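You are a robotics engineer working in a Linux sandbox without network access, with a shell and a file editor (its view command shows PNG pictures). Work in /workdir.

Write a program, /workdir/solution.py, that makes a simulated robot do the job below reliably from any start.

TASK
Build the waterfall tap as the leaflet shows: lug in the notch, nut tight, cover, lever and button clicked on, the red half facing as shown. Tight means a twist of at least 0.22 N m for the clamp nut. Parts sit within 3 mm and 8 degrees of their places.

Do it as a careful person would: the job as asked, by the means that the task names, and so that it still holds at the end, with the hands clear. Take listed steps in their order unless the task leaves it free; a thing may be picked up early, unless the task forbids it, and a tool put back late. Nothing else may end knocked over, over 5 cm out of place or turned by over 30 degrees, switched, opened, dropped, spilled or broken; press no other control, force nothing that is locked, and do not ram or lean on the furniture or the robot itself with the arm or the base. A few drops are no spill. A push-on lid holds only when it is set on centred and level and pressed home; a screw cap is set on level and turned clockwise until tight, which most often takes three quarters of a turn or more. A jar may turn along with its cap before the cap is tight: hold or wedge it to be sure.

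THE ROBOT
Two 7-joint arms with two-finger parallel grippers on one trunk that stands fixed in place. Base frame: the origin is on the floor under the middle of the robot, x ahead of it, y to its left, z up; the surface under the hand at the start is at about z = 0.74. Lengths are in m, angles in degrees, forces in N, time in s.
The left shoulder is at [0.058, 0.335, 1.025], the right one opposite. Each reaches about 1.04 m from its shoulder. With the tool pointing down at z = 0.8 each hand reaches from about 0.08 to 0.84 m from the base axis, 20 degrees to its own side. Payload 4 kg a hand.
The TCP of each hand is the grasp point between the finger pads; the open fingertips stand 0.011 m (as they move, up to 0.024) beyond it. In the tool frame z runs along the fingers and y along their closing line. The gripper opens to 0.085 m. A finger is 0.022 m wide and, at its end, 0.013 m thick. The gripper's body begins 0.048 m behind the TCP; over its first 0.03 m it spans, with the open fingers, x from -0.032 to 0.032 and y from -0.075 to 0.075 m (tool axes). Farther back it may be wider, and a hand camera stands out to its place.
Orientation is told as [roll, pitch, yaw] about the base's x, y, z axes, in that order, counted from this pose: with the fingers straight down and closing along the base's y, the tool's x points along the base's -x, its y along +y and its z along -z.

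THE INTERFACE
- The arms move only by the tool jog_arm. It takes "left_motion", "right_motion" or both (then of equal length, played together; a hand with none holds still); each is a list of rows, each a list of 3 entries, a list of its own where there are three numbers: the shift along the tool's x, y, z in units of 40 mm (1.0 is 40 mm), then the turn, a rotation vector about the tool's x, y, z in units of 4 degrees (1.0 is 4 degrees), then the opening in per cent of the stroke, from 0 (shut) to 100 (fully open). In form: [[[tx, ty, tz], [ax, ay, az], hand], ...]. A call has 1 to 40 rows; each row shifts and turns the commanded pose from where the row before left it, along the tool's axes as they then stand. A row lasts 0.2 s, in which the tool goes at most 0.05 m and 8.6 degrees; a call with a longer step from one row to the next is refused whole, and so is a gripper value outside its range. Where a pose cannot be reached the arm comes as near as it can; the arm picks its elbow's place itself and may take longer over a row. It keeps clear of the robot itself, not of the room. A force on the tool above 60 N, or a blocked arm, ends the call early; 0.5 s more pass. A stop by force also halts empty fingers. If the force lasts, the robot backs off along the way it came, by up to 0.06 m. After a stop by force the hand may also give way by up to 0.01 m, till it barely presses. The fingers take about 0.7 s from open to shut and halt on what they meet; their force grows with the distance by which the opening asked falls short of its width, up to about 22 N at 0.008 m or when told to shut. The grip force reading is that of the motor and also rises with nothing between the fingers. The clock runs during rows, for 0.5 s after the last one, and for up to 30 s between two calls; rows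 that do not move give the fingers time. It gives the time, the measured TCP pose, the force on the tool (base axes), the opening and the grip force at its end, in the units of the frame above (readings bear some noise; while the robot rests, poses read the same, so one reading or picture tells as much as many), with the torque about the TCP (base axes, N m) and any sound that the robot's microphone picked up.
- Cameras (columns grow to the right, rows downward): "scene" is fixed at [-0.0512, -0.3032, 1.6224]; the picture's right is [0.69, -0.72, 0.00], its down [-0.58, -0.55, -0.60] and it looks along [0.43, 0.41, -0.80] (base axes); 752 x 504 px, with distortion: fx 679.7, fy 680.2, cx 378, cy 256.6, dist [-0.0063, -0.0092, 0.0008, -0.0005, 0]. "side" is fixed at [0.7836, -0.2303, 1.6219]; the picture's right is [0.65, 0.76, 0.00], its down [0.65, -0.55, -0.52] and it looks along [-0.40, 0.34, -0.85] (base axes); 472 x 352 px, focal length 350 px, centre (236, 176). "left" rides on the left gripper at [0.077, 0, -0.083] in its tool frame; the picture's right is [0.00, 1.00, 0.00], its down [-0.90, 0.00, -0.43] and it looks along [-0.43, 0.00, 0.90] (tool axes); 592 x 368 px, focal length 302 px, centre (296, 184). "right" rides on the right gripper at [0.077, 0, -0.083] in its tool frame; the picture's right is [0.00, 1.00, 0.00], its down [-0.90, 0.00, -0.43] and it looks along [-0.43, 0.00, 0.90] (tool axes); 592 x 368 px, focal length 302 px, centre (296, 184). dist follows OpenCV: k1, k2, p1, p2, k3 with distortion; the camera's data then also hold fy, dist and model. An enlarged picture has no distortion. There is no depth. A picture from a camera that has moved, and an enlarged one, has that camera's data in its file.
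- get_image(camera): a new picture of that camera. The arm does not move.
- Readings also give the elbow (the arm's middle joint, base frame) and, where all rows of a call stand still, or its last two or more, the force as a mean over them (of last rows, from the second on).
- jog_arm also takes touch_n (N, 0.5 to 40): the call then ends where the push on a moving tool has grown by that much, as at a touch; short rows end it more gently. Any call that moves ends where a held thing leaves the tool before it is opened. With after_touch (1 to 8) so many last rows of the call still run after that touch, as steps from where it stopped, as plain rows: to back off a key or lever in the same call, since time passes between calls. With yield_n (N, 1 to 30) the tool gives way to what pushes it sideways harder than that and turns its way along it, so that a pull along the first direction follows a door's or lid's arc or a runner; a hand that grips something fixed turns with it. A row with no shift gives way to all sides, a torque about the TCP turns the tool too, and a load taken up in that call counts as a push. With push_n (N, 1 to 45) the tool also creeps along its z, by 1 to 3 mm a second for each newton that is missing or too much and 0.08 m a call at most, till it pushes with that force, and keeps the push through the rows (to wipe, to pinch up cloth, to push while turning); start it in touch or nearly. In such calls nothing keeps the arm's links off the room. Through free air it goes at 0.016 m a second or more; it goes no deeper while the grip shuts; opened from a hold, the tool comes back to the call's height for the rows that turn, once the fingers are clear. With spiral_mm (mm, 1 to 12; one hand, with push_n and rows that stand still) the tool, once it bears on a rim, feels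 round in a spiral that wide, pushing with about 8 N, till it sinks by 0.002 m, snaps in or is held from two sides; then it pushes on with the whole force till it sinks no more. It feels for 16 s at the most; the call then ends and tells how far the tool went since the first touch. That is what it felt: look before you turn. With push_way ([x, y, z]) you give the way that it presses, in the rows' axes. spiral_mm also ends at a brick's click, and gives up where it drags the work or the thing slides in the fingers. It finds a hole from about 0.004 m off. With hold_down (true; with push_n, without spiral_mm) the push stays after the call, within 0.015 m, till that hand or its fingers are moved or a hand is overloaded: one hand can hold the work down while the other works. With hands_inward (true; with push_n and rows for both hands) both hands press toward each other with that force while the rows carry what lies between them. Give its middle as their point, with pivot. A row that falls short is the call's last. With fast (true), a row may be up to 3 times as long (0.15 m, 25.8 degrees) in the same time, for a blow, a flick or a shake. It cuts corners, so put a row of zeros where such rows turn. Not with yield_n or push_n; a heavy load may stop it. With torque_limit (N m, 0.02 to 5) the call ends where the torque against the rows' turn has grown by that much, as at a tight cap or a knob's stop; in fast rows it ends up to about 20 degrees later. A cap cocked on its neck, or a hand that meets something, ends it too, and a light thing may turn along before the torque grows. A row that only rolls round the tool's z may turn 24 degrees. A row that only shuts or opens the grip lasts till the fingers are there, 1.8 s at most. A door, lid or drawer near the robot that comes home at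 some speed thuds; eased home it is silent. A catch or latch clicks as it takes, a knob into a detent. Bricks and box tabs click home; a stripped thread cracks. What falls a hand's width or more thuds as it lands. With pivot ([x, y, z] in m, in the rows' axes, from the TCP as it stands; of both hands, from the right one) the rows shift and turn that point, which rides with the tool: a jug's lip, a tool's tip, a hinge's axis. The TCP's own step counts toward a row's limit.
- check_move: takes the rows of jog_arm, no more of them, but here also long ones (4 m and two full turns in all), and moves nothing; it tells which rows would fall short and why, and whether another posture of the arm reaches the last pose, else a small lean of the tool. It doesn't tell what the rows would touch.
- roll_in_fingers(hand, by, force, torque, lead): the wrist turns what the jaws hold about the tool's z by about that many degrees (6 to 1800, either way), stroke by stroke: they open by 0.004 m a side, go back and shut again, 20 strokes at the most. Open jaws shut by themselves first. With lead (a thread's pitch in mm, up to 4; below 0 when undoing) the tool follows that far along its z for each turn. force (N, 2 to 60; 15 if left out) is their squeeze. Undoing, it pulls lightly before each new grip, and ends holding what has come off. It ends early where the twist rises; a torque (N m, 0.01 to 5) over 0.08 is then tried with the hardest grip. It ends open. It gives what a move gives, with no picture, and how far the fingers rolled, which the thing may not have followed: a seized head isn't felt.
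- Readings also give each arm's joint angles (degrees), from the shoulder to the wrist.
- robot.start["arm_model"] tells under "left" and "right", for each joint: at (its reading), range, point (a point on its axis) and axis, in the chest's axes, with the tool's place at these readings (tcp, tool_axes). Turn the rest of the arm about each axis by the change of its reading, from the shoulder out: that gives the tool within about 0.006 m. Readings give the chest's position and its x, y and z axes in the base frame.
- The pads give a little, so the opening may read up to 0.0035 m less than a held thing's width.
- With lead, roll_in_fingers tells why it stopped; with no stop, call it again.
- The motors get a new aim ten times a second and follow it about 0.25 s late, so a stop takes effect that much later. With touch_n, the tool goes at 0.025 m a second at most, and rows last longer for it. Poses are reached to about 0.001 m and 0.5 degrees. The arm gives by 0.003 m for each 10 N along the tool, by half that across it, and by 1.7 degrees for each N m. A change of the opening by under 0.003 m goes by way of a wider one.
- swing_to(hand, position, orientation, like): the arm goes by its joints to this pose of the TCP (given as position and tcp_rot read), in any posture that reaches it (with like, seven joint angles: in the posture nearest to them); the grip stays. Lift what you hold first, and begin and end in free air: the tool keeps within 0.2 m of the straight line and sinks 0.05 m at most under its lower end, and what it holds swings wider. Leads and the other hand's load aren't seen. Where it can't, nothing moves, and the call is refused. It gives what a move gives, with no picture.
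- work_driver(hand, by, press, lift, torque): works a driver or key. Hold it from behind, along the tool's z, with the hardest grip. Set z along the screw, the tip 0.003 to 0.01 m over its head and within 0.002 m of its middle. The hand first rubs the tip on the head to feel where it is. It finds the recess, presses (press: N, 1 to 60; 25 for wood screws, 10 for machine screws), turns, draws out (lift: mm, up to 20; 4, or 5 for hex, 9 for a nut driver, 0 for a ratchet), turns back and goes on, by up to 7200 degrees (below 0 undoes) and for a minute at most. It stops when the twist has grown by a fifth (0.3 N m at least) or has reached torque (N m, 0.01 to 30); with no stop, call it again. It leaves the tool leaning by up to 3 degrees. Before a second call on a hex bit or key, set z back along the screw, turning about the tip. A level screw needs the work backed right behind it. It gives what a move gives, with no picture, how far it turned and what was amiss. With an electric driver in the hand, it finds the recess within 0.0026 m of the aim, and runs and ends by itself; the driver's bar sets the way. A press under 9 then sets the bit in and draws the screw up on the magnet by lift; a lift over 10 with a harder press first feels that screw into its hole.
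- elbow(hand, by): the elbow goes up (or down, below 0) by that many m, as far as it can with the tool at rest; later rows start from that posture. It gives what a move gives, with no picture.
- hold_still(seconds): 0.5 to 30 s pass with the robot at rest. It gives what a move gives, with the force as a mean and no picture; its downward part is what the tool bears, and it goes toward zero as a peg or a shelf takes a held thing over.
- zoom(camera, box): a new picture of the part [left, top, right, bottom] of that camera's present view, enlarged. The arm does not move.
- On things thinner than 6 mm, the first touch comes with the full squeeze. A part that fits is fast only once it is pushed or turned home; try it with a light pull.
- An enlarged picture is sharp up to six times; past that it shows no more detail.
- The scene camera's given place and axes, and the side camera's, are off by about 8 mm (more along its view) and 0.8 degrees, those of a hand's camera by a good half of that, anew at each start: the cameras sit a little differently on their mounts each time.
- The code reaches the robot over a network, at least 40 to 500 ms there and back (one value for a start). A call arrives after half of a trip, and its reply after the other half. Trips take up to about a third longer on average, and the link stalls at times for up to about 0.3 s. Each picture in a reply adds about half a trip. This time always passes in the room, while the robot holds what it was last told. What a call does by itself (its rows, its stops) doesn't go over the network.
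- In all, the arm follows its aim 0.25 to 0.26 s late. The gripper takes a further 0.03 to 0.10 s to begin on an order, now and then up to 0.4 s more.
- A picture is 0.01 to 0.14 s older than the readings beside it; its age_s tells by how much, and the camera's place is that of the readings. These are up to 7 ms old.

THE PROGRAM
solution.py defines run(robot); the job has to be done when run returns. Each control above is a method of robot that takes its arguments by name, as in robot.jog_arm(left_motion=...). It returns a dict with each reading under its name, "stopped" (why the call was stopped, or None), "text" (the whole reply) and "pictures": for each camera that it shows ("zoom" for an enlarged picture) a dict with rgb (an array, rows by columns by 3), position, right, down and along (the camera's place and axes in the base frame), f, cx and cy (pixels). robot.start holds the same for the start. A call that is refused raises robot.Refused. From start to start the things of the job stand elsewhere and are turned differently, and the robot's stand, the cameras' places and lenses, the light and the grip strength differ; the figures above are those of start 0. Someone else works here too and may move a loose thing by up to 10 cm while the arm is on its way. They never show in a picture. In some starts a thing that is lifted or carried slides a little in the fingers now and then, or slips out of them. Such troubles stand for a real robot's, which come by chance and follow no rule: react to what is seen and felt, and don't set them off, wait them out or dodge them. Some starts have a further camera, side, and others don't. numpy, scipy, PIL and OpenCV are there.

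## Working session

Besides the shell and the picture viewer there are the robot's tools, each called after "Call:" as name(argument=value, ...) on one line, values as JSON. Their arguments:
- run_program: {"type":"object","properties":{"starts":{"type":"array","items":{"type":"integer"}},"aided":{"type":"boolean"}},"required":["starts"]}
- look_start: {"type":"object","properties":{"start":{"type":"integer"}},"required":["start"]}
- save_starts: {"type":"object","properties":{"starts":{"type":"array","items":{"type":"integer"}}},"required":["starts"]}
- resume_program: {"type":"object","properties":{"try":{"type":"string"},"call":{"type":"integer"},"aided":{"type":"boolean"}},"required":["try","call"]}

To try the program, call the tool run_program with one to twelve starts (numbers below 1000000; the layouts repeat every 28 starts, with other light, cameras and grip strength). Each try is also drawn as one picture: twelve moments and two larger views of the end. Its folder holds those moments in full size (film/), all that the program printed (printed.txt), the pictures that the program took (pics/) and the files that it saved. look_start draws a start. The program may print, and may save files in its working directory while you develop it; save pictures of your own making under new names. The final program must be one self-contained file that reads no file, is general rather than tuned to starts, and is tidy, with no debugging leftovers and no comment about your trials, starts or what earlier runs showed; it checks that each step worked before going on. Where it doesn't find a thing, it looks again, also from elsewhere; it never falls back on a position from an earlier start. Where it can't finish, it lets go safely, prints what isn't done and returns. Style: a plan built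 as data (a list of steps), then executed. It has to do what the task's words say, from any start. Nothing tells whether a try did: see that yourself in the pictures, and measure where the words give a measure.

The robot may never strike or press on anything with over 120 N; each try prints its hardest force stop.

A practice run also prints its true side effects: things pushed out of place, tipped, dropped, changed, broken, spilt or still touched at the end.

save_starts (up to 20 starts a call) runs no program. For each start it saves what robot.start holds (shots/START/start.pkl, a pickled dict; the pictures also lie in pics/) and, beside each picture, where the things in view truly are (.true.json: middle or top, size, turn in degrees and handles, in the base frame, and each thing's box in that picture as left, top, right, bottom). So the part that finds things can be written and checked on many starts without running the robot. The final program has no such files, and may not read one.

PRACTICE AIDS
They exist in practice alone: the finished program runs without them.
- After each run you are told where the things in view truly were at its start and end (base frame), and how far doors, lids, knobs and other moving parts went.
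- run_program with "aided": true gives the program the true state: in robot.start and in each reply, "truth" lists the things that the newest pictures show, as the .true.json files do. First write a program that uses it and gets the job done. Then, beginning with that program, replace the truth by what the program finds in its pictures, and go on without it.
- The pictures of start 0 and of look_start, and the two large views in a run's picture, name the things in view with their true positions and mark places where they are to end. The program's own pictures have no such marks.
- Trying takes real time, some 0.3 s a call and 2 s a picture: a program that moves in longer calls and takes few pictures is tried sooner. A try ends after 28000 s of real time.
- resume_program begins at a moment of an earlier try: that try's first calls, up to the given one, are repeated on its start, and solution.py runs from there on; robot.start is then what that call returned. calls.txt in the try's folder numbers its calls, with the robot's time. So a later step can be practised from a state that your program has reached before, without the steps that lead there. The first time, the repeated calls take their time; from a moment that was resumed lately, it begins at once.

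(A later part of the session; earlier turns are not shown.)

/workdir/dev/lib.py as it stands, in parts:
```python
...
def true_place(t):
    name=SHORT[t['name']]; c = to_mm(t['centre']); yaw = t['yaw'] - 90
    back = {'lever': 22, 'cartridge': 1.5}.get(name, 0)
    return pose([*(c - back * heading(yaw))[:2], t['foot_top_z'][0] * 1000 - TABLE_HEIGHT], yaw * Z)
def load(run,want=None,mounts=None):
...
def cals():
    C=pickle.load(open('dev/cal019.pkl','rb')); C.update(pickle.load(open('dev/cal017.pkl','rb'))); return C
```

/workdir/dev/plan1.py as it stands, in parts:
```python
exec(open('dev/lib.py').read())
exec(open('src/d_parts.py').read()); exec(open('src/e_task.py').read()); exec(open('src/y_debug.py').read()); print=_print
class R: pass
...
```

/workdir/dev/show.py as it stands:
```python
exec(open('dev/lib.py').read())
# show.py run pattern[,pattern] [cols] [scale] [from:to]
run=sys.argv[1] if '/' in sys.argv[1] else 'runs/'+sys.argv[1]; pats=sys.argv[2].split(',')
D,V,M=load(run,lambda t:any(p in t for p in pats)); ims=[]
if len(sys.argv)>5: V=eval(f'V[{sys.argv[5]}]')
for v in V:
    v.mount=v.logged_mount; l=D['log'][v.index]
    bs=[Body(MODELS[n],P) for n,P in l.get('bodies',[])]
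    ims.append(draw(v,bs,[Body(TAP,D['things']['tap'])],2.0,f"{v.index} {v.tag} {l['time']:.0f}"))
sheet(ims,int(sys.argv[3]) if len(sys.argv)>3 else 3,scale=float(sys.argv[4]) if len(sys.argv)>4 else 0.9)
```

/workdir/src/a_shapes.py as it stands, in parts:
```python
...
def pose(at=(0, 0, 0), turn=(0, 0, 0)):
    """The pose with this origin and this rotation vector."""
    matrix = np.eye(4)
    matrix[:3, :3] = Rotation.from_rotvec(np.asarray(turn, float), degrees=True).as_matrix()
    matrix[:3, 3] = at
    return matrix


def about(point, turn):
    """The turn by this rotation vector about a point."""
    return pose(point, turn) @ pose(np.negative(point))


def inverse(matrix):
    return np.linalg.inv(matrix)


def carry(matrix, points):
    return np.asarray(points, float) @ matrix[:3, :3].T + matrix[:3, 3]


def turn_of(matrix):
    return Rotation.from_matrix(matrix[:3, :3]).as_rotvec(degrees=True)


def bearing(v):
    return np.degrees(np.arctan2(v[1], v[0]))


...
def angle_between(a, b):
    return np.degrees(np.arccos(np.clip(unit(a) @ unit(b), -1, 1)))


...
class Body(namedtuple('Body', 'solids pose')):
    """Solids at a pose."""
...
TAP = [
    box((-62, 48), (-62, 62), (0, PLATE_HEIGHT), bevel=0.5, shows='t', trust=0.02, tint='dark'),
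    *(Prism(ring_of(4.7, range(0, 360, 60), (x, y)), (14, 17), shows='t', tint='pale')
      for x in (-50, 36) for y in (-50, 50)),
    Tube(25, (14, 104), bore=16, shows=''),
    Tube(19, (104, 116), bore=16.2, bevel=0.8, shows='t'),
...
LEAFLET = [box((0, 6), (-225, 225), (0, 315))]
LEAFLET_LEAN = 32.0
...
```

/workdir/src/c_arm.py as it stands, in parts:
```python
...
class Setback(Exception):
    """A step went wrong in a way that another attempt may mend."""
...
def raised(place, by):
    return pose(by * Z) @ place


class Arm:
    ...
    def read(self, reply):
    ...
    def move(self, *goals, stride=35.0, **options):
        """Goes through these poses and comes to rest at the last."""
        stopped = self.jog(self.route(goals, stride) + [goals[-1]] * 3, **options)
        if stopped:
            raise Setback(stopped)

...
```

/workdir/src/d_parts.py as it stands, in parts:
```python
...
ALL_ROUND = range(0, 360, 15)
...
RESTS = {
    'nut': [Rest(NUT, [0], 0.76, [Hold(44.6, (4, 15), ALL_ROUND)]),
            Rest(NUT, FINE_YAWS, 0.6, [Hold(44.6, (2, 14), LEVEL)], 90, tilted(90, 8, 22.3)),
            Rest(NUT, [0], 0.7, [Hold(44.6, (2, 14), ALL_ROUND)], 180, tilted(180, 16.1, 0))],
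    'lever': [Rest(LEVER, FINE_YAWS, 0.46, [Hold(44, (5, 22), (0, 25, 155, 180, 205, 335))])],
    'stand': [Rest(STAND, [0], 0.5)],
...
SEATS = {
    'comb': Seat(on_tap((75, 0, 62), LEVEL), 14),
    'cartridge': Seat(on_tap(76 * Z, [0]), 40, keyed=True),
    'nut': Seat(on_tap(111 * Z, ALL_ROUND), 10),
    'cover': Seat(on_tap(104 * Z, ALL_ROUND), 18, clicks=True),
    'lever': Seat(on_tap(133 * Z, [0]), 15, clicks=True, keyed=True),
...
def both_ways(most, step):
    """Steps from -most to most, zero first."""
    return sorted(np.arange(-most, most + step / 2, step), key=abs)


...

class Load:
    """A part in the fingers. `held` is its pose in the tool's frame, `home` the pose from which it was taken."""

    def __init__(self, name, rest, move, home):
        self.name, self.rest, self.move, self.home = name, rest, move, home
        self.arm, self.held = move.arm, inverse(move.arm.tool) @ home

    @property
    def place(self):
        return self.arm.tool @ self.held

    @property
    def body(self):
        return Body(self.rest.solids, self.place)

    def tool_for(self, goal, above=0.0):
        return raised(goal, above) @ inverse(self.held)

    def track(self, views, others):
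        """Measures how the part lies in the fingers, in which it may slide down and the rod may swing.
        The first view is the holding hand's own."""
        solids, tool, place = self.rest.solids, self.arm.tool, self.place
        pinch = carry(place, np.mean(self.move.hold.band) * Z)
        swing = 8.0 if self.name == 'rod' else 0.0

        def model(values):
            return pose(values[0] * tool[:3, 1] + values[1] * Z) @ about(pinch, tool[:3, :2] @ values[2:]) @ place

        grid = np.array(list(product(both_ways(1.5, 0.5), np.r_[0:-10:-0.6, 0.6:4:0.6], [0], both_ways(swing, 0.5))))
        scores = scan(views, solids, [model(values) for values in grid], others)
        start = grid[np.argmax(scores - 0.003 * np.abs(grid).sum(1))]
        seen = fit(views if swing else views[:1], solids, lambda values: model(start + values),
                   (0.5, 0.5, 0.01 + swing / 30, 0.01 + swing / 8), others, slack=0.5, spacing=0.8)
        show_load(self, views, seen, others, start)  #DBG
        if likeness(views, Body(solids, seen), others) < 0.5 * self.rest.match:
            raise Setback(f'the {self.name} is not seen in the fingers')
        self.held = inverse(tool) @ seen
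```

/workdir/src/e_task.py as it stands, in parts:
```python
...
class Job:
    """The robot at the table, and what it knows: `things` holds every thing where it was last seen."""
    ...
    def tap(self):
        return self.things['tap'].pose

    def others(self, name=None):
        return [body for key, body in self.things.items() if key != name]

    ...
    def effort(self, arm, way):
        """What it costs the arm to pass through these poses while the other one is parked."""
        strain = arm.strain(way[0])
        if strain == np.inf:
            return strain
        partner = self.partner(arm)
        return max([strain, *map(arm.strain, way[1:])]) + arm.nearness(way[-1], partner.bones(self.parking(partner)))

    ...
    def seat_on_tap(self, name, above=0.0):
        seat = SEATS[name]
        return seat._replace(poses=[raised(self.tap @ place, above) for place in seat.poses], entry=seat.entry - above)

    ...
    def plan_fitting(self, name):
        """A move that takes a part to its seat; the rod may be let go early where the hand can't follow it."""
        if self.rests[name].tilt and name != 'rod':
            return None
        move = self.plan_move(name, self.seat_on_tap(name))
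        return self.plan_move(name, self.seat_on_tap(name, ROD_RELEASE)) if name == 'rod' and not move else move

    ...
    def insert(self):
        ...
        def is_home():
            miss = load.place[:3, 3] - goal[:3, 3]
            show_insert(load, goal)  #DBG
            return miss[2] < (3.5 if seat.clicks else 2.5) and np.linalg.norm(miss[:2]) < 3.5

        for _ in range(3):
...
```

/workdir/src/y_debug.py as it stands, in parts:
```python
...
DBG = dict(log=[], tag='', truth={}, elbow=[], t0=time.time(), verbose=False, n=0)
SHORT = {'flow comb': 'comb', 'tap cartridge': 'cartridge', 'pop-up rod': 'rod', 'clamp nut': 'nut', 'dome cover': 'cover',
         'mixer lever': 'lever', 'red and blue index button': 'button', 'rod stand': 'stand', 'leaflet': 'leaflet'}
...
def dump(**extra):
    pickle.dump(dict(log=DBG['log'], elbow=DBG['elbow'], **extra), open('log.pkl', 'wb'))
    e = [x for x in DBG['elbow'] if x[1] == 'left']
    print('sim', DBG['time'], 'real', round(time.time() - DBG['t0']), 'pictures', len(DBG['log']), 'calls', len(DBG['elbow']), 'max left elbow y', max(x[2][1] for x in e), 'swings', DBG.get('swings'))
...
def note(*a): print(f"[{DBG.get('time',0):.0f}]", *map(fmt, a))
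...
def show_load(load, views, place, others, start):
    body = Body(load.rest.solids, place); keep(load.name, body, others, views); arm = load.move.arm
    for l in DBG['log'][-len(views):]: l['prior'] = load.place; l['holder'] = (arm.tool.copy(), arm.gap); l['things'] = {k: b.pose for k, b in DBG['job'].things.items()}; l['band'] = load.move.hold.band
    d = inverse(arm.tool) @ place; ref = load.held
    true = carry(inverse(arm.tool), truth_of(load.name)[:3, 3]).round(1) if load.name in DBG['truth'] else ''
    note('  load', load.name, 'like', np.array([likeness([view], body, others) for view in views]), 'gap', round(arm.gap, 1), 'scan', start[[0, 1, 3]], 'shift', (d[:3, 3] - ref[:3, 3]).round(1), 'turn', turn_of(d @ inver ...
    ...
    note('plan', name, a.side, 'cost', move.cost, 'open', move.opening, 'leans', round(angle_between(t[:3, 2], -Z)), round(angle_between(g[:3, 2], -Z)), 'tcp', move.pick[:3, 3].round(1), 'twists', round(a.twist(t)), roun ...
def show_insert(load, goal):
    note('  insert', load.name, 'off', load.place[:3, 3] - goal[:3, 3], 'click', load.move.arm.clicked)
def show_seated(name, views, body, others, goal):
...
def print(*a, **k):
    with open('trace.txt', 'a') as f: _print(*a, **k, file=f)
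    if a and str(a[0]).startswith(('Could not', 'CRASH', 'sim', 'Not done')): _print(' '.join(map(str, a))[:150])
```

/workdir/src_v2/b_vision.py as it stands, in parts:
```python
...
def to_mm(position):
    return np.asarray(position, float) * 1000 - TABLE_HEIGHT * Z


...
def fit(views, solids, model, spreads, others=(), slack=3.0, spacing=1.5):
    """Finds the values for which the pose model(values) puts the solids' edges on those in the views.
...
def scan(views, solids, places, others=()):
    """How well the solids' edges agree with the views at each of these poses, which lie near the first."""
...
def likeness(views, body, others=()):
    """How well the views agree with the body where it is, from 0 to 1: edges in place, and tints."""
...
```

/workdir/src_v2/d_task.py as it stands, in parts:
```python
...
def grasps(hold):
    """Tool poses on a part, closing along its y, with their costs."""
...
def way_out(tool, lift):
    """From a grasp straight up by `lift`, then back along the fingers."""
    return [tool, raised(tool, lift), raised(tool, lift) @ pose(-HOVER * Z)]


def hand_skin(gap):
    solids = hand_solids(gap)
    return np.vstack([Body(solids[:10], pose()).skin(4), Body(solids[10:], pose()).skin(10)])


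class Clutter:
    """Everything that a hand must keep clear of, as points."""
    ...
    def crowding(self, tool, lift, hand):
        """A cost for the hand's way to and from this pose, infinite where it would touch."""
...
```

```bash
cd /workdir; echo == 23; sed -n '/plan lever/,/plan button/p' runs/026_start23/trace.txt | cut -c1-210; for n in 17 19 21 22 23 24 25 27; do echo == $n; sed -n '/plan rod/,$p' runs/026_start$n/trace.txt | grep -v "witness\|^sim" | cut -c1-190; done
```

```text
== 23
[828] plan lever left cost 2.63 open 60.00 leans 0 0 tcp [-0.   0.  26.9] twists -30 44 len 656 615
[840] pick lever lever like 0.58 [ 492.36 -155.63    0.  ] err [-0.3  0.4  0. ] yaw 0 tilt 0
    [864] insert lever l [514.  -99.9 196.1] F[ 1.1  0.9 -0.2] gap 0.0 | row 9 (left hand): the held thing left the tool | 
Could not click the lever on: stopped in row 9 (left hand): the held thing left the tool; the commanded pose is now the measured one
[905] find lever lever like 0.58 [ 511.86 -224.21    0.  ] err [-0.8 -0.2  0. ] yaw 0 tilt 0
[905] plan lever right cost 3.77 open 60.00 leans 0 0 tcp [-0.  -0.  26.9] twists 114 -23 len 469 637
[918] pick lever lever like 0.55 [ 512.28 -224.06    0.  ] err [-0.4 -0.   0. ] yaw 0 tilt 0
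[944]   witness 5.21 53 [609.08 259.12 412.06]
[950]   load lever like [0.54 0.62] gap 44.00 scan [-0.5  1.2 -0. ] shift [ 0.  -0.3 -0.9] turn [0. 0. 0.] true [-0.5  0.2 26.3] err [-0.4  0.3  0.8] yaw -0 tilt 0
    [964] insert lever r [555.   19.4 172. ] F[ 2.   1.6 -0.1] gap 44.0 | row 6 (right hand): touch | 
[964]   load lever like [0.58 0.65] gap 44.00 scan [ 0.   0.6 -0. ] shift [ 0.   0.3 -0.1] turn [ 0.  0. -0.] true [-1.4 -0.1 27. ] err [0.5 0.3 1.7] yaw -0 tilt 1
[964]   insert lever off [ 0.21 -0.41 12.95] click False
    [969] insert lever r [556.1  20.2 159.6] F[1.  0.7 0.5] gap 44.0 | row 3 (right hand): it sank and bears again, or is held from two sides | the right tool went since the first touch: [0.0007, 0.0005, -0.012
    [970] insert lever r [556.1  20.2 159.6] F[0.9 0.1 0. ] gap 44.0 | row 3 (right hand): touch | 
[970]   load lever like [0.57 0.61] gap 44.00 scan [-0.5  0.  -0. ] shift [-0.  -0.1  0.1] turn [-0.  0.  0.] true [-1.3 -0.4 26.6] err [0.5 0.  1.2] yaw -0 tilt 0
[970]   insert lever off [1.19 0.33 0.45] click True
    [975] insert lever r [556.1  20.2 159.6] F[0.  0.  1.1] gap 44.0 | row 6 (right hand): touch | 
[980]   seated lever like [0.54 0.56] fit [ 0.15  0.08 -0.32] [-0.03  0.06  0.17] goal vs truth err [-0.7 -0.3  0.7] yaw -0 tilt 0
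[980] plan button right cost 3.71 open 35.00 leans 0 0 tcp [ 0.  -0.  31.3] twists -76 102 len 518 643
== 17
[734] plan rod right cost 4.51 open 30.00 leans 2 0 tcp [ -0.8   2.9 101.5] twists 48 -42 len 523 530
[756] pick rod rod like 0.74 [405.08  28.12   4.  ] err [-0.9  1.1  0. ] yaw 141 tilt 2
[789]   load rod like [0.8  0.87] gap 14.10 scan [-1.  -0.6  0. ] shift [-0.9 -0.3  0.8] turn [-0.4 -0.6 -0. ] true [ -4.   -0.3 101.9] err [-1.  -0.1 -0.8] yaw 141 tilt 0
[801]   load rod like [0.76 0.84] gap 14.10 scan [0.  0.6 0. ] shift [-0.1 -0.2 -0.5] turn [-0.1 -0.1 -0. ] true [ -5.3  -0.2 102. ] err [ 0.2  0.2 -0.1] yaw 141 tilt 0
    [818] insert rod r [500.6 -79.8 115.7] F[ 0.8 -0.7  0.2] gap 14.1 | row 24 (right hand): touch | 
[818]   load rod like [0.68 0.81] gap 14.10 scan [ 0.5  0.  -0.5] shift [-0.1  0.4  0.1] turn [-0.1 -0.  -0. ] true [ -4.8   0.4 101.6] err [-0.3  0.4 -0.6] yaw 141 tilt 0
[818]   insert rod off [-0.28  0.23 -0.64] click False
[824]   seated rod like [0.72 0.75] fit [-0.38  0.03 -1.76] [ 0.18 -0.08  0.  ] goal vs truth err [ 0.   0.1 -0. ] yaw 141 tilt 0
== 19
[817] plan rod left cost 4.91 open 30.00 leans 2 0 tcp [ -0.8  -2.9 101.5] twists -75 42 len 540 643
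[854] pick rod rod like 0.76 [551.84 192.76   4.  ] err [-0.2  2.8 -0. ] yaw 171 tilt 2
[898]   load rod like [0.73 0.8 ] gap 14.10 scan [-0.5 -3.6  1.5] shift [ 2.2 -0.9  3.7] turn [0.2 1.5 0. ] true [ -2.    0.8 104.7] err [ 1.4  1.2 -0.5] yaw 157 tilt 1
[903]   load rod like [0.71 0.72] gap 14.10 scan [0. 0. 0.] shift [-0.2 -0.1  0.3] turn [-0.2 -0.1  0. ] true [ -0.1  -0.2 104.3] err [-0.7  0.3 -1.2] yaw 156 tilt 1
    [916] insert rod l [602.3  20.1 118.6] F[-1.6 -0.7  0.3] gap 14.1 | row 24 (left hand): touch | 
[916]   load rod like [0.67 0.66] gap 14.10 scan [1.  0.  0.5] shift [-0.1  1.2 -0. ] turn [ 0.  -0.1  0. ] true [ -1.6  -0.1 104.7] err [ 0.6 -0.8 -0.8] yaw 157 tilt 2
[916]   insert rod off [ 1.1  -1.05 -1.18] click False
[923]   seated rod like [0.74 0.36] fit [ 0.06 -0.11 -2.33] [ 0.44  0.03 -0.  ] goal vs truth err [-0.5  0.3  0.4] yaw 157 tilt 2
== 21
[1032] plan rod left cost 4.33 open 30.00 leans 2 0 tcp [ -0.   -3.  101.5] twists -56 46 len 391 485
[1051] pick rod rod like 0.68 [411.05 210.21   4.01] err [0.1 1.2 0. ] yaw -147 tilt 2
[1082]   load rod like [0.74 0.92] gap 13.50 scan [ 0.5  0.  -0.5] shift [-0.5  1.  -0.1] turn [-0.1 -0.4 -0. ] true [ -3.3   0.2 101.8] err [-0.5 -1.2 -0.3] yaw -147 tilt 0
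[1094]   load rod like [0.76 0.81] gap 13.50 scan [0.  0.6 0. ] shift [ 0.2 -0.4 -0.6] turn [0.2 0.2 0. ] true [ -4.4   0.3 102.3] err [ 0.9 -0.8  0.8] yaw -147 tilt 1
    [1111] insert rod l [449.7  69.1 116. ] F[-0.2 -0.5  0.5] gap 13.5 | row 24 (left hand): touch | 
[1111]   load rod like [0.75 0.69] gap 13.50 scan [0. 0. 0.] shift [ 0.  -0.1  0.3] turn [ 0.2  0.  -0. ] true [ -3.6   0.6 102. ] err [ 0.1 -0.3  0.2] yaw -147 tilt 1
[1111]   insert rod off [-0.2  -0.18  0.5 ] click False
[1119]   seated rod like [0.74 0.67] fit [ 0.07 -0.18  0.4 ] [-0.11 -0.01 -0.  ] goal vs truth err [ 0.3 -0.1 -0.3] yaw -147 tilt 0
== 22
[874] plan rod left cost 4.45 open 30.00 leans 2 0 tcp [ -0.8  -2.9 101.5] twists -40 59 len 422 586
[898] pick rod rod like 0.77 [310.8   35.14   4.01] err [0.8 2.1 0. ] yaw -167 tilt 2
[932]   load rod like [0.74 0.72] gap 13.50 scan [ 0.5 -2.4  1.5] shift [2.3 0.7 2.5] turn [-0.2  1.6 -0. ] true [ -2.6  -0.2 102.7] err [ 1.8 -0.3 -0.9] yaw -178 tilt 0
[945]   load rod like [0.78 0.45] gap 13.50 scan [ 0.   0.6 -1.5] shift [-1.6 -0.1 -0.4] turn [ 0.1 -1.1  0. ] true [ -1.2   0.5 102.5] err [-1.2  0.6 -0.6] yaw -178 tilt 1
    [962] insert rod l [450.3 -80.6 116.4] F[-0.3  0.5 -0.1] gap 13.5 | row 25 (left hand): touch | 
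[962]   load rod like [0.74 0.41] gap 13.50 scan [ 0.   0.6 -4. ] shift [-5.6 -0.1 -0.5] turn [ 0.3 -3.9 -0. ] true [ -2.9   0.4 102.4] err [-5.1  0.6 -0.3] yaw -178 tilt 1
[962]   insert rod off [-5.54 -0.55 -0.59] click False
[969]   load rod like [0.72 0.7 ] gap 13.50 scan [ 0.  -0.6  4. ] shift [ 5.9 -0.1  1. ] turn [-0.1  4.1  0. ] true [ -2.7   0.5 103.1] err [ 0.6  0.9 -0.6] yaw -178 tilt 1
[982]   load rod like [0.74 0.44] gap 13.50 scan [ 0.   1.8 -1. ] shift [-1.6 -0.2 -1.9] turn [-0.  -1.1  0. ] true [ -2.8  -0.6 102.5] err [-0.9 -0.1  0.6] yaw -178 tilt 1
    [999] insert rod l [450.2 -80.  116.4] F[ 0.1 -0.2 -0.1] gap 13.5 | row 23 (left hand): touch | 
[999]   load rod like [0.78 0.33] gap 13.50 scan [ 0.  -0.6 -4. ] shift [-5.4 -0.2  0.4] turn [ 0.2 -3.7 -0. ] true [ -2.9  -0.  102.4] err [-6.2  0.7  0.1] yaw -178 tilt 1
[999]   insert rod off [-5.61  0.57 -0.25] click False
[1005]   load rod like [0.76 0.43] gap 13.50 scan [ 0.  -0.6 -1.5] shift [-1.3 -0.3  0.5] turn [ 0.2 -0.9 -0. ] true [ -3.2  -0.5 102.8] err [-7.2  0.6 -0.1] yaw -178 tilt 1
[1017]   load rod like [0.62 0.81] gap 13.50 scan [0. 0. 5.] shift [8.  0.8 0.2] turn [-0.4  5.5 -0. ] true [ -7.3  -0.8 102.4] err [ 5.  -0.5 -0.2] yaw -178 tilt 4
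    [1036] insert rod l [450.  -80.5 116.4] F[-0.3 -0.2 -0.1] gap 13.5 | row 25 (left hand): touch | 
[1036]   load rod like [0.69 0.72] gap 13.50 scan [0.  0.  1.5] shift [2.3 0.1 0.2] turn [ 0.2  1.6 -0. ] true [ -3.    0.1 102.4] err [ 2.9  0.3 -0.8] yaw -178 tilt 1
[1036]   insert rod off [ 2.52 -0.84 -1.13] click False
[1043]   seated rod like [0.74 0.73] fit [ 0.25 -0.23  1.55] [-0.1  -0.25  0.  ] goal vs truth err [0.4 1.2 0.3] yaw -178 tilt 0
== 23
[1057] plan rod left cost 4.90 open 30.00 leans 2 0 tcp [  1.5  -2.6 101.5] twists -40 42 len 537 641
[1094] pick rod rod like 0.71 [564.6  277.75   4.01] err [-1.4  0.7  0. ] yaw 161 tilt 2
[1129]   load rod like [0.76 0.81] gap 13.40 scan [ 0.  -1.2 -0.5] shift [-1.2 -0.2  1.2] turn [ 0.4 -0.8  0. ] true [ -1.8  -0.1 103.5] err [-1.5  0.1  1. ] yaw 161 tilt 1
[1142]   load rod like [0.74 0.75] gap 13.40 scan [0.  0.  0.5] shift [ 0.4 -0.1  0.2] turn [ 0.2  0.3 -0. ] true [ -1.6   0.5 103.2] err [-1.2  0.8  0.4] yaw 161 tilt 0
    [1160] insert rod l [598.7  20.  117.7] F[ 0.6  0.5 -0.3] gap 13.4 | row 24 (left hand): touch | 
[1160]   load rod like [0.54 0.74] gap 13.40 scan [-0.5 -1.8  2.5] shift [ 3.8 -0.3  1.8] turn [ 0.1  2.6 -0. ] true [ -2.2  -0.9 103.7] err [ 3.2 -0.3 -0.9] yaw 161 tilt 0
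[1160]   insert rod off [ 3.88  0.11 -1.58] click False
[1167]   load rod like [0.68 0.81] gap 13.40 scan [ 0.   1.8 -2. ] shift [-3.2 -0.  -1.5] turn [ 0.  -2.2  0. ] true [ -1.9  -0.  103.2] err [-0.3  0.6  0.1] yaw 161 tilt 0
[1180]   load rod like [0.68 0.73] gap 13.40 scan [0.  0.6 0. ] shift [-0.4  0.1 -1. ] turn [ 0.1 -0.3 -0. ] true [ -2.   -1.  103.9] err [-0.7 -0.4  1.8] yaw 161 tilt 1
    [1198] insert rod l [599.2  19.4 117.3] F[0.4 0.5 0.7] gap 13.4 | row 25 (left hand): touch | 
[1198]   load rod like [0.65 0.73] gap 13.40 scan [ 0.5 -0.6 -0.5] shift [-0.8  0.8  0.7] turn [-0.3 -0.5 -0. ] true [ -1.8  -0.7 103.3] err [-1.6 -0.9  0.6] yaw 161 tilt 0
[1198]   insert rod off [-0.94 -1.49 -0.14] click False
[1206]   seated rod like [0.64 0.61] fit [-0.4  -0.04  0.24] [ 0.25 -0.19 -0.  ] goal vs truth err [-0.7  0.6  0.7] yaw 161 tilt 0
== 24
[765] plan rod right cost 4.29 open 30.00 leans 2 0 tcp [ -0.8   2.9 101.5] twists 48 -42 len 577 520
[782] pick rod rod like 0.75 [454.6   71.61   4.  ] err [-1.4  0.6  0. ] yaw 145 tilt 2
[814]   load rod like [0.79 0.84] gap 14.10 scan [ 0.  -0.6 -0.5] shift [-0.5 -0.3  0.4] turn [ 0.3 -0.3 -0. ] true [ -3.3   0.  101.5] err [-0.8  0.3 -0.7] yaw 145 tilt 0
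[826]   load rod like [0.75 0.8 ] gap 14.10 scan [0.  1.2 0. ] shift [-0.   0.1 -0.9] turn [ 0. -0. -0.] true [ -3.2   0.1 101.6] err [-0.9  0.4  0.3] yaw 145 tilt 0
    [842] insert rod r [500.8 -80.  115.4] F[-0.1  0.   1.3] gap 14.1 | row 24 (right hand): touch | 
[842]   load rod like [0.71 0.66] gap 14.10 scan [ 0.   0.  -1.5] shift [-2.   0.2 -0.1] turn [-0.1 -1.4  0. ] true [ -4.9  -1.1 101.3] err [-1.1 -1.   0.2] yaw 145 tilt 1
[842]   insert rod off [-0.91 -0.79  0.5 ] click False
[849]   seated rod like [0.77 0.7 ] fit [ 0.06 -0.28 -0.14] [0.03 0.15 0.  ] goal vs truth err [-0.2  0.8 -0.3] yaw 145 tilt 0
== 25
[728] plan rod right cost 4.27 open 30.00 leans 2 0 tcp [ -0.8   2.9 101.5] twists 53 -42 len 559 530
[744] pick rod rod like 0.75 [467.41  26.2    4.  ] err [0.4 1.2 0. ] yaw -165 tilt 2
[775]   load rod like [0.74 0.83] gap 14.10 scan [-0.5 -0.6  0. ] shift [ 0.4 -0.9  0.8] turn [-0.   0.3  0. ] true [ -1.8  -0.6 101.4] err [ 0.2  0.2 -0.9] yaw -165 tilt 0
[781]   load rod like [0.83 0.76] gap 14.10 scan [ 0.   0.6 -0.5] shift [-0.5  0.3 -0.5] turn [-0.1 -0.4 -0. ] true [ -1.8  -0.9 101.6] err [-0.3 -0.4 -0.2] yaw -165 tilt 0
    [796] insert rod r [499.8 -80.2 115.5] F[ 0.   0.4 -0.5] gap 14.1 | row 24 (right hand): touch | 
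[796]   load rod like [0.77 0.69] gap 14.10 scan [ 0.5  0.  -1. ] shift [-0.9  0.4 -0. ] turn [ 0.1 -0.6 -0. ] true [ -2.8  -0.9 101.5] err [-0.3 -0.8 -0.3] yaw -165 tilt 0
[796]   insert rod off [-0.41 -0.82 -0.72] click False
[802]   seated rod like [0.72 0.72] fit [-0.09 -0.45 -0.51] [-0.02  0.15  0.  ] goal vs truth err [0.1 1.  0.5] yaw -165 tilt 0
== 27
[736] plan rod right cost 5.53 open 30.00 leans 2 0 tcp [ -0.8   2.9 101.5] twists 48 -35 len 669 552
[779] pick rod rod like 0.73 [521.53 144.95   4.  ] err [-0.5  1.9  0. ] yaw -149 tilt 2
[811]   load rod like [0.73 0.87] gap 14.30 scan [-0.5  0.6 -0.5] shift [-0.4 -0.6 -0.7] turn [-0.1 -0.2  0. ] true [ -3.7   0.6 100.8] err [0.1 1.  0.3] yaw -148 tilt 0
[823]   load rod like [0.74 0.76] gap 14.30 scan [ 0.   0.6 -0.5] shift [-0.2  0.2 -0.8] turn [-0.1 -0.1  0. ] true [ -3.5   0.4 100.7] err [-0.3  0.6  1. ] yaw -148 tilt 0
    [839] insert rod r [ 550.6 -130.4  115.1] F[ 0.4  0.2 -0.2] gap 14.3 | row 24 (right hand): touch | 
[839]   load rod like [0.68 0.66] gap 14.30 scan [ 0.  -0.6 -1.5] shift [-2.6  0.1  0.4] turn [-0.  -1.8 -0. ] true [ -3.8   0.2 101.1] err [-2.6  0.3  1. ] yaw -148 tilt 0
[839]   insert rod off [-2.22  0.45  0.2 ] click False
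[845]   seated rod like [0.7  0.68] fit [-0.33 -0.01 -0.75] [-0.13 -0.17 -0.  ] goal vs truth err [-0.4 -0.1  0.8] yaw -148 tilt 0
```

```bash
cd /workdir; python3 dev/show.py 026_start20 "insert rod" 2 1.0 "2:6"
```

```text
(no output)
```

View /workdir/v/a.png

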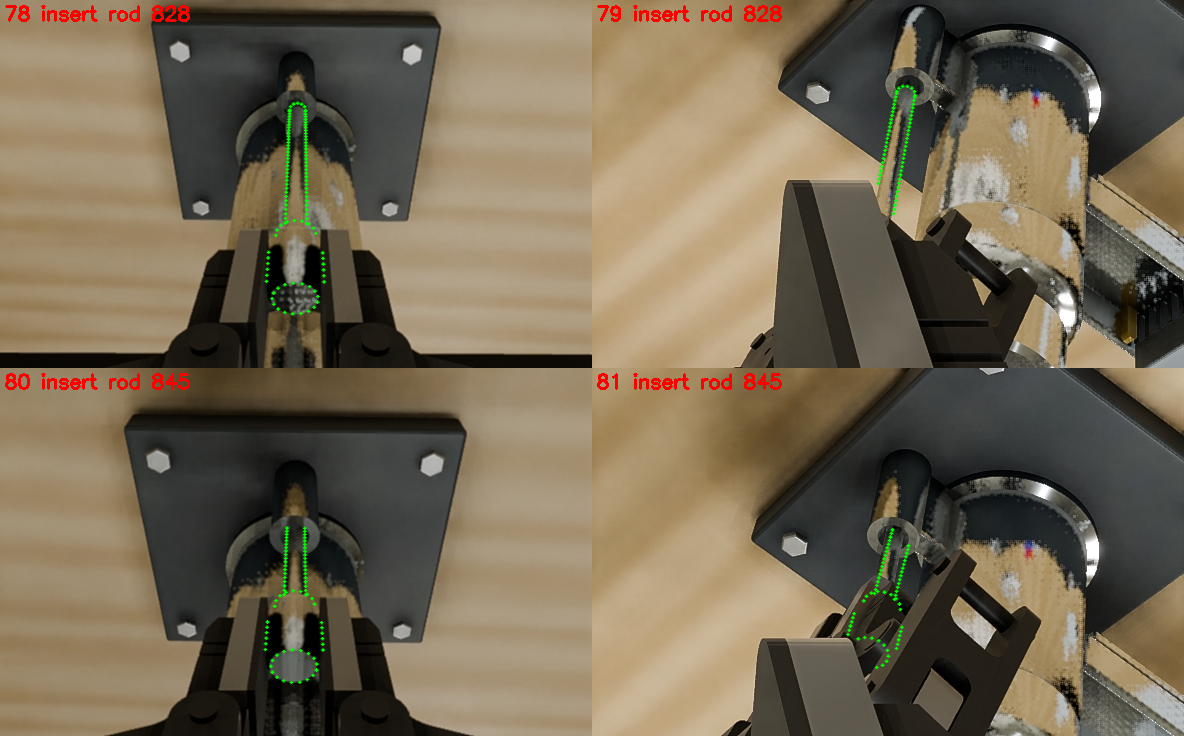

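```bash
cd /workdir; python3 - <<'E'
p='src/d_parts.py'; s=open(p).read()
old=s[s.index('class Load:'):]
new='''class Load:
    """A part in the fingers. `held` is its pose in the tool's frame, `home` the pose from which it was taken."""

    def __init__(self, name, rest, move, home):
        self.name, self.rest, self.move, self.home, self.arm = name, rest, move, home, move.arm
        self.held = self.taken = inverse(move.arm.tool) @ home
        self.slip = np.zeros(4)

    @property
    def place(self):
        return self.arm.tool @ self.held

    @property
    def body(self):
        return Body(self.rest.solids, self.place)

    def tool_for(self, goal, above=0.0):
        return raised(goal, above) @ inverse(self.held)

    def track(self, views, others):
        """Measures how the part lies in the fingers, in which it may slide down and the rod may swing.
        The first view is the holding hand's own."""
        solids, tool = self.rest.solids, self.arm.tool
        pinch = carry(tool @ self.taken, np.mean(self.move.hold.band) * Z)
        swing = 16.0 if self.name == 'rod' else 0.0

        def model(slip):
            return pose(slip[0] * tool[:3, 1] + slip[1] * Z) @ about(pinch, tool[:3, :2] @ slip[2:]) @ tool @ self.taken

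        slips = np.array(list(product(both_ways(1.5, 0.5), np.arange(-12, 1.3, 0.6), [0], both_ways(swing, 0.5))))
        changes = np.abs(slips - self.slip).sum(1)
        slips = slips[changes.argsort()]
        self.slip = slips[np.argmax(scan(views, solids, [model(slip) for slip in slips], others) - 0.004 * np.sort(changes))]
        seen = fit(views if swing else views[:1], solids, lambda change: model(self.slip + change),
                   (0.5, 0.5, 0.01 + swing / 60, 0.01 + swing / 16), others, slack=0.5, spacing=0.8)
        show_load(self, views, seen, others, self.slip)  #DBG
        if likeness(views, Body(solids, seen), others) < 0.5 * self.rest.match:
            raise Setback(f'the {self.name} is not seen in the fingers')
        self.held = inverse(tool) @ seen
'''
s=s.replace(old,new)
s=s.replace('''    """Steps from -most to most, zero first."""
    return sorted(np.arange(-most, most + step / 2, step), key=abs)''','''    return np.arange(-most, most + step / 2, step)''')
open(p,'w').write(s)
p='src/e_task.py'; s=open(p).read()
s=s.replace('''            miss = load.place[:3, 3] - goal[:3, 3]
            show_insert(load, goal)  #DBG
            return miss[2] < (3.5 if seat.clicks else 2.5) and np.linalg.norm(miss[:2]) < 3.5
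''','''            miss = carry(load.place, seat.entry * Z) - carry(goal, seat.entry * Z)
            show_insert(load, miss)  #DBG
            return miss[2] < (3.5 if seat.clicks else 2.5) and np.linalg.norm(miss[:2]) < 5.5
''')
open(p,'w').write(s)
p='src/y_debug.py'; s=open(p).read()
s=s.replace('''def show_insert(load, goal):
    note('  insert', load.name, 'off', load.place[:3, 3] - goal[:3, 3], 'click', load.move.arm.clicked)''','''def show_insert(load, miss):
    note('  insert', load.name, 'off', miss, 'click', load.move.arm.clicked)''')
open(p,'w').write(s)
E
python3 - <<'E'
import os; os.chdir('/workdir')
exec(open('dev/lib.py').read())
C=cals(); have={int(r.split('start')[1])%28 for r in C}
print(sorted(have))
import re
L={}
for r in sorted(glob.glob('runs/01[79]_start*')+glob.glob('runs/02*_start*')):
    n=int(r.split('start')[1])%28
    if not os.path.exists(r+'/log.pkl'): continue
    D=pickle.load(open(r+'/log.pkl','rb'))
    T=C[r][0] if r in C else D.get('things',{}).get('tap') if isinstance(D.get('things'),dict) else None
    if T is None: continue
    lf=[t for l in D['log'] for t in (l['truth'] or []) if t['name']=='leaflet']
    if lf: L[n]=(T,lf[0])
print(sorted(L)); pickle.dump(L,open('dev/taps.pkl','wb'))
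print(sorted(map(int,os.listdir('shots'))))
E
```

```text
[0, 1, 2, 3, 4, 5, 6, 7, 8, 9, 10, 11, 12, 13, 14, 16, 17, 19, 22, 23]
[0, 1, 2, 3, 4, 5, 6, 7, 8, 9, 10, 11, 12, 13, 14, 15, 16, 17, 18, 19, 20, 21, 22, 23, 24, 25, 26, 27]
[0, 1, 2, 3, 4, 5, 6, 7, 8, 9, 10, 11, 12, 13, 14, 15, 16, 17, 18, 19, 20, 21, 22, 23, 24, 25, 26, 27]
```

```bash
cd /workdir; cat > dev/plan1.py <<'E'
exec(open('dev/lib.py').read())
exec(open('src/d_parts.py').read()); exec(open('src/e_task.py').read()); exec(open('src/y_debug.py').read()); print=_print
class R: pass
TAPS=pickle.load(open('dev/taps.pkl','rb'))
def shot_truth(n):
    T={}
    for f in glob.glob(f'shots/{n}/**/*.true.json',recursive=True):
        d=json.load(open(f))
        for t in (d if isinstance(d,list) else d.get('things',[])): T[SHORT[t['name']]]=t
    return T
def mkjob(n):
    rb=R(); rb.start=pickle.load(open(f'shots/{n}/start.pkl','rb'))
    job=Job(rb); T,t=TAPS[n]; tr=shot_truth(n); job.things['tap']=Body(TAP,T); DBG['job']=job
    if any(k not in tr for k in RESTS):
        r=sorted(glob.glob(f'runs/0[12]*_start{n}/log.pkl'))[-1]
        for l in pickle.load(open(r,'rb'))['log']:
            for x in l['truth'] or []: tr.setdefault(SHORT[x['name']],x)
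    job.things['leaflet']=Body(LEAFLET,pose(to_mm(t['centre'])*[1,1,0],(t['yaw']+90)*Z)@pose(-96.5*X)@pose(turn=LEAFLET_LEAN*Y))
    for k in RESTS: job.things[k]=Body(RESTS[k][0].solids,true_place(tr[k])); job.rests[k]=RESTS[k][0]
    return job
globals()['show_move']=lambda *a:None
def seat(job,k): job.things[k]=Body(RESTS[k][0].solids,raised(job.seat_on_tap(k).poses[0],-6*(k=='nut')))
def one(n):
    job=mkjob(n); o=f'{n} {job.tap[:2,3].round()}'; t0=time.time()
    for k in SEATS:
        m=job.plan_fitting(k)
        if m: t=job.things[k].pose@m.pick; o+=f" | {k[:3]} {m.arm.side[0]} {m.cost:.1f}{' tight' if m.opening-m.hold.width<10 else ''} p{angle_between(t[:3,2],-Z):.0f}"+(' high' if m.seat.entry!=SEATS[k].entry else '')
        else: o+=f' | {k} NONE'
        seat(job,k)
    return o+f' {time.time()-t0:.0f}s'
if __name__=='__main__':
    from multiprocessing import Pool
    for o in Pool(2).map(one,[int(n) for n in sys.argv[1].split(',')] if len(sys.argv)>1 else range(28),1): print(o)
E
export OMP_NUM_THREADS=1 OPENBLAS_NUM_THREADS=1; time python3 dev/plan1.py
```

```text
0 [455.  20.] | com l 5.1 p12 | car l 2.4 p0 | nut l 2.4 p0 | cov l 2.6 p0 | lev r 2.7 p0 | but r 3.1 p0 | rod l 4.5 p0 20s
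1 [455.  19.] | com l 2.9 p0 | car l 2.6 p0 | nut r 2.4 p0 | cov r 2.6 p0 | lev r 3.3 p0 | but l 4.3 p0 | rod l 4.7 p0 23s
2 [504.  20.] | com r 4.3 p0 | car r 3.3 p0 | nut l 2.5 p0 | cov l 2.6 p0 | lev l 2.5 p0 | but l 3.2 p0 | rod l 4.5 p0 18s
3 [405. -30.] | com l 2.8 p0 | car l 2.3 p0 | nut l 2.6 p0 | cov r 2.5 p0 | lev r 2.3 p0 | but r 5.5 p12 | rod l 4.6 p0 21s
4 [405. -31.] | com l 2.4 p0 | car r 3.4 p0 | nut l 2.6 p0 | cov r 3.0 p0 | lev r 2.3 p0 | but l 3.8 p0 | rod l 4.6 p0 21s
5 [405.  20.] | com l 2.9 p0 | car l 2.4 p0 | nut l 4.4 p12 | cov r 3.1 p0 | lev r 2.5 p0 | but l 2.9 p0 | rod l 4.6 p0 19s
6 [555.  20.] | com l 4.9 p12 | car l 3.0 p0 | nut l 2.5 p0 | cov l 2.7 p0 | lev r 2.5 p0 | but r 3.3 p0 | rod l 5.2 p0 18s
7 [455.  20.] | com r 2.8 p0 | car l 2.4 p0 | nut l 3.2 p0 | cov l 3.4 p0 | lev l 2.4 p0 | but r 7.6 p12 | rod l 4.6 p0 24s
8 [ 405. -130.] | com r 3.2 p0 | car l 3.1 p0 | nut l 5.1 p12 | cov r 2.3 p0 | lev r 2.4 p0 | but r 7.0 p12 | rod l 4.7 p0 31s
9 [505. -80.] | com l 3.4 p0 | car l 2.5 p0 | nut l 2.7 p0 | cov r 2.8 p0 | lev r 2.6 p0 | but r 3.0 p0 | rod l 5.0 p0 19s
10 [404.  20.] | com l 5.4 p12 | car l 2.5 p0 | nut l 2.2 p0 | cov l 2.4 p0 | lev r 2.9 p0 | but r 4.0 p0 | rod l 4.6 p0 14s
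11 [455.  70.] | com l 2.6 p0 | car l 2.5 p0 | nut l 3.2 p0 | cov r 2.9 p0 | lev r 2.5 p0 | but l 3.5 p0 | rod l 5.0 p0 14s
12 [404. -80.] | com r 2.9 p0 | car l 2.5 p0 | nut l 2.7 p0 | cov r 2.6 p0 | lev r 5.6 p12 | but r 3.1 p0 | rod l 4.6 p0 20s
13 [455. -80.] | com l 4.3 p0 | car r 2.6 p0 | nut l 2.4 p0 | cov r 2.5 p0 | lev r 2.5 p0 | but r 3.1 p0 | rod l 4.6 p0 15s
14 [505. -30.] | com l 2.9 p0 | car l 2.5 p0 | nut r 2.4 p0 | cov r 2.5 p0 | lev r 3.1 p0 | but r 3.4 p0 | rod l 5.2 p0 21s
15 [505.  20.] | com l 3.3 p0 | car r 2.4 p0 | nut r 3.2 p0 | cov r 2.7 p0 | lev r 2.7 p0 | but r 3.2 p0 | rod l 4.7 p0 16s
16 [655. -80.] | com r 3.5 p0 | car l 5.3 p12 | nut r 3.5 p0 | cov r 2.9 p0 | lev r 3.4 p0 | but r 10.1 p52 | rod NONE 156s
17 [455. -80.] | com l 2.8 p0 | car l 2.6 p0 | nut l 4.3 p0 | cov r 2.6 p0 | lev r 2.3 p0 | but r 3.2 p0 | rod r 4.4 p0 17s
18 [555. -81.] | com l 2.8 p0 | car r 2.9 p0 | nut l 2.6 p0 | cov r 4.6 p12 | lev r 2.4 p0 | but r 4.6 p0 | rod r 4.7 p0 22s
19 [555.  20.] | com r 3.4 p0 | car l 3.7 p0 | nut l 2.6 p0 | cov r 2.7 p0 | lev r 2.6 p0 | but r 10.2 p12 | rod l 4.9 p0 32s
20 [405. -30.] | com l 2.4 p0 | car l 3.6 p0 | nut r 2.4 p0 | cov r 2.6 p0 | lev l 3.0 p0 | but r 7.6 p12 | rod l 5.3 p12 29s
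21 [405.  69.] | com r 3.0 p0 | car l 4.5 p12 | nut l 4.4 p12 | cov r 2.8 p0 | lev r 2.7 p0 | but l 6.2 p12 | rod l 4.3 p0 18s
22 [405. -80.] | com l 4.4 p0 | car r 2.5 p0 | nut l 2.8 p0 | cov r 2.6 p0 | lev r 3.1 p0 | but l 5.0 p0 | rod l 4.6 p0 18s
23 [554.  20.] | com l 2.6 p0 | car r 4.7 p0 | nut r 3.6 p0 | cov r 4.9 p12 | lev l 2.6 p0 | but r 3.7 p0 | rod l 4.9 p0 34s
24 [455. -80.] | com l 2.9 p0 | car r 2.9 p0 | nut l 2.7 p0 | cov r 2.5 p0 | lev r 3.1 p0 | but r 3.9 p0 | rod r 4.7 p0 21s
25 [455. -80.] | com l 3.1 p0 | car l 3.3 p0 | nut l 2.6 p0 | cov l 2.8 p0 | lev r 3.0 p0 | but r 5.8 p12 | rod r 4.4 p0 16s
26 [455. -30.] | com l 2.5 p0 | car l 2.5 p0 | nut r 5.8 p12 | cov l 2.7 p0 | lev r 2.7 p0 | button NONE | rod l 4.7 p0 36s
27 [ 505. -130.] | com r 2.6 p0 | car r 2.5 p0 | nut r 2.3 p0 | cov l 3.5 p0 | lev r 2.4 p0 | but l 6.0 p0 | rod l 6.4 p0 38s
real	6m23.741s
user	12m24.928s
sys	0m0.808s
```

```bash
cd /workdir; export OMP_NUM_THREADS=1 OPENBLAS_NUM_THREADS=1; cat > dev/d16.py <<'E'
src=open('dev/plan1.py').read().split("if __name__")[0]; exec(src)
job=mkjob(16)
print({k:b.pose[:3,3].round() for k,b in job.things.items()}, turn_of(job.things['leaflet'].pose))
for k in list(SEATS)[:-1]: seat(job,k)
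name='rod'; body=job.things[name]; clutter=Clutter(job.others(name)); hold=RESTS['rod'][0].holds[0]
from collections import Counter
for label,place,lift in (('pick',body.pose,42),('put',job.seat_on_tap('rod').poses[0],39),('puthigh',raised(job.seat_on_tap('rod').poses[0],20),19)):
    C=Counter()
    seen=set()
    for cost,g in grasps(hold,(0,0)):
        p=round(bearing([-g[2,2],g[0,2]]))
        if p in seen: continue
        seen.add(p); row=''
        for sp in ALL_ROUND:
            tool=place@pose(turn=sp*Z)@g; way=way_out(tool,lift)
            e=[job.effort(a,way) for a in job.arms]
            c=clutter.crowding(tool,lift,hand_skin(22))
            row+=('LR' if max(e)<np.inf else 'L ' if e[0]<np.inf else ' R' if e[1]<np.inf else '..')+('+' if c<np.inf else ' ')+'|'
        print(label,f'{p:4d}',row)
E
python3 dev/d16.py
```

```text
{'tap': array([655., -80.,  -0.]), 'leaflet': array([842., -34.,   0.]), 'nut': array([616.,  66.,   0.]), 'lever': array([ 685., -233.,    0.]), 'stand': array([744., 154.,   0.]), 'cover': array([ 562., -220.,    0.]), 'cartridge': array([629., 230.,   0.]), 'button': array([ 568., -109.,    0.]), 'comb': array([516., -14.,   0.]), 'rod': array([745., 153.,   4.])} [-2.  32.   6.8]
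pick    0 ..+|..+|..+|..+|..+|..+|..+|..+|..+|..+|..+|..+|..+|..+|..+|..+|..+|..+|..+|..+|..+|..+|..+|..+|
pick   12 ..+|..+|..+|..+|..+|..+|L +|L +|..+|..+|..+|..+|L +|L +|L +|..+|..+|..+|..+|..+|..+|..+|..+|..+|
pick  -12 L +|L +|L +|..+|..+|..+|..+|..+|..+|..+|..+|..+|..+|..+|..+|..+|..+|..+|L +|L +|L +|L +|L +|L +|
pick   24 ..+|..+|..+|..+|..+|L +|L +|L +|..+|..+|..+|..+|L +|L +|L +|L +|..+|..+|..+|..+|..+|..+|..+|..+|
pick  -24 L +|L +|L +|L +|..+|..+|..+|..+|..+|..+|..+|..+|..+|..+|..+|..+|..+|L +|L +|L +|L +|L +|L +|L +|
pick   32 ..+|..+|..+|..+|..+|L +|L +|L +|..+|..+|..+| R+|LR+|L +|L +|L +|..+|..+|..+|..+|..+|..+|..+|..+|
pick  -32 LR+|LR+|LR+|LR+|..+|..+|..+|..+|..+|..+|..+|..+|..+|..+|..+|..+|..+|L +|L +|L +|L +|L +|L +|LR+|
pick   42 .. |..+|..+|..+|..+|L +|L +|L +|..+|..+|..+| R+|LR+|L +|L +|L +| R+|..+|..+|..+|..+|..+|.. |.. |
pick  -42 LR+|LR+|LR+|LR+| R+|..+|..+|..+|..+|..+|..+|..+|..+|..+|..+|..+|..+|L +|L +|L +|L +|..+|..+| R+|
pick   52 .. |.. |..+|..+|..+|L +|L +|L +|L +|..+|..+|LR+|LR+|L +|L +|L +| R+|..+|..+|..+|..+|.. |.. |.. |
pick  -52 LR+|L +|L +|LR+| R+|..+|..+|..+|..+|..+|.. |.. |.. |..+|..+|..+|..+|L +|L +|L +|L +|L +|L +|LR+|
put    0  R | R | R | R | R |.. |.. |.. |.. |.. |.. |..+|..+|..+|.. |.. |.. |.. |.. |.. |.. |.. |.. | R |
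put   12 ..+|.. |.. |.. |.. |.. |.. |.. | R | R | R | R | R |.. |.. |.. |.. | R | R | R |.. |.. |.. |.. |
put  -12  R | R | R | R | R | R | R | R |.. |.. |.. |.. |..+|.. |.. |.. |.. |.. |.. |.. | R |LR |LR | R |
put   24 .. |.. |.. |.. |.. |.. |L  |L  | R | R | R |LR |LR |L  |.. |.. | R | R | R | R |.. |.. |.. |.. |
put  -24 LR |LR | R | R | R | R | R | R |.. |.. |.. |.. |.. |.. |.. |.. |.. |.. |L  |L  |LR |LR |LR |LR |
put   32 .. |.. |.. |.. |.. |.. |L  |L  | R | R | R |LR |LR |L  |L  |.. | R | R | R | R |.. |.. |.. |.. |
put  -32 LR |LR |LR | R | R | R | R | R |.. |.. |.. |.. |.. |.. |.. |.. |.. |.. |L  |L  |LR |LR |LR |LR |
put   42 .. |.. |.. |.. |.. |.. |L  |L  | R | R | R |LR |LR |L  |L  |.. | R | R | R | R |.. |.. |.. |.. |
put  -42 LR |L  |L  | R | R | R | R | R |.. |.. |.. |.. |.. |.. |.. |.. |.. |.. |L  |L  |LR | R | R |LR |
put   52 .. |.. |.. |.. |.. |.. |L  |L  | R | R | R |LR |LR |L  |L  |.. | R | R | R | R |.. |.. |.. |.. |
put  -52 LR |LR |LR | R | R | R | R | R |.. |.. |.. |.. |.. |.. |.. |.. |.. |.. |L  |L  |LR |LR | R |LR |
puthigh    0  R+| R | R | R | R |.. |.. |.. |.. |.. |..+|..+|..+|..+|..+|.. |.. |.. |.. |.. |.. |.. |.. | R |
puthigh   12 ..+|.. |.. |.. |.. |.. |.. |.. | R | R | R | R | R+|.. |.. |.. |.. | R | R | R |.. |.. |.. |.. |
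puthigh  -12  R+| R | R | R | R | R | R | R |.. |.. |.. |.. |..+|.. |.. |.. |.. |.. |.. |.. | R |LR |LR | R |
puthigh   24 .. |.. |.. |.. |.. |.. |L  |L  | R | R | R |LR |LR |L  |.. |.. | R | R | R | R |.. |.. |.. |.. |
puthigh  -24 LR |LR | R | R | R | R | R | R |.. |.. |.. |.. |.. |.. |.. |.. |.. |.. |L  |L  |LR |LR |LR |LR |
puthigh   32 .. |.. |.. |.. |.. |.. |L  |L  | R | R | R |LR |LR |L  |L  |.. | R | R | R | R |.. |.. |.. |.. |
puthigh  -32 LR |LR |LR | R | R | R | R | R |.. |.. |.. |.. |.. |.. |.. |.. |.. |.. |L  |L  |LR |LR |LR |LR |
puthigh   42 .. |.. |.. |.. |.. |.. |L  |L  | R | R | R |LR |LR |L  |L  |.. | R | R | R | R |.. |.. |.. |.. |
puthigh  -42 LR |L  |L  | R | R | R | R | R |.. |.. |.. |.. |.. |.. |.. |.. |.. |.. |L  |L  |LR | R | R |LR |
puthigh   52 .. |.. |.. |.. |.. |.. |L  |L  | R | R | R |LR |LR |L  |L  |.. | R | R | R | R |.. |.. |.. |.. |
puthigh  -52 LR |LR |LR | R | R | R | R | R |.. |.. |.. |.. |.. |.. |.. |.. |.. |.. |L  |L  |LR |LR | R |LR |
```

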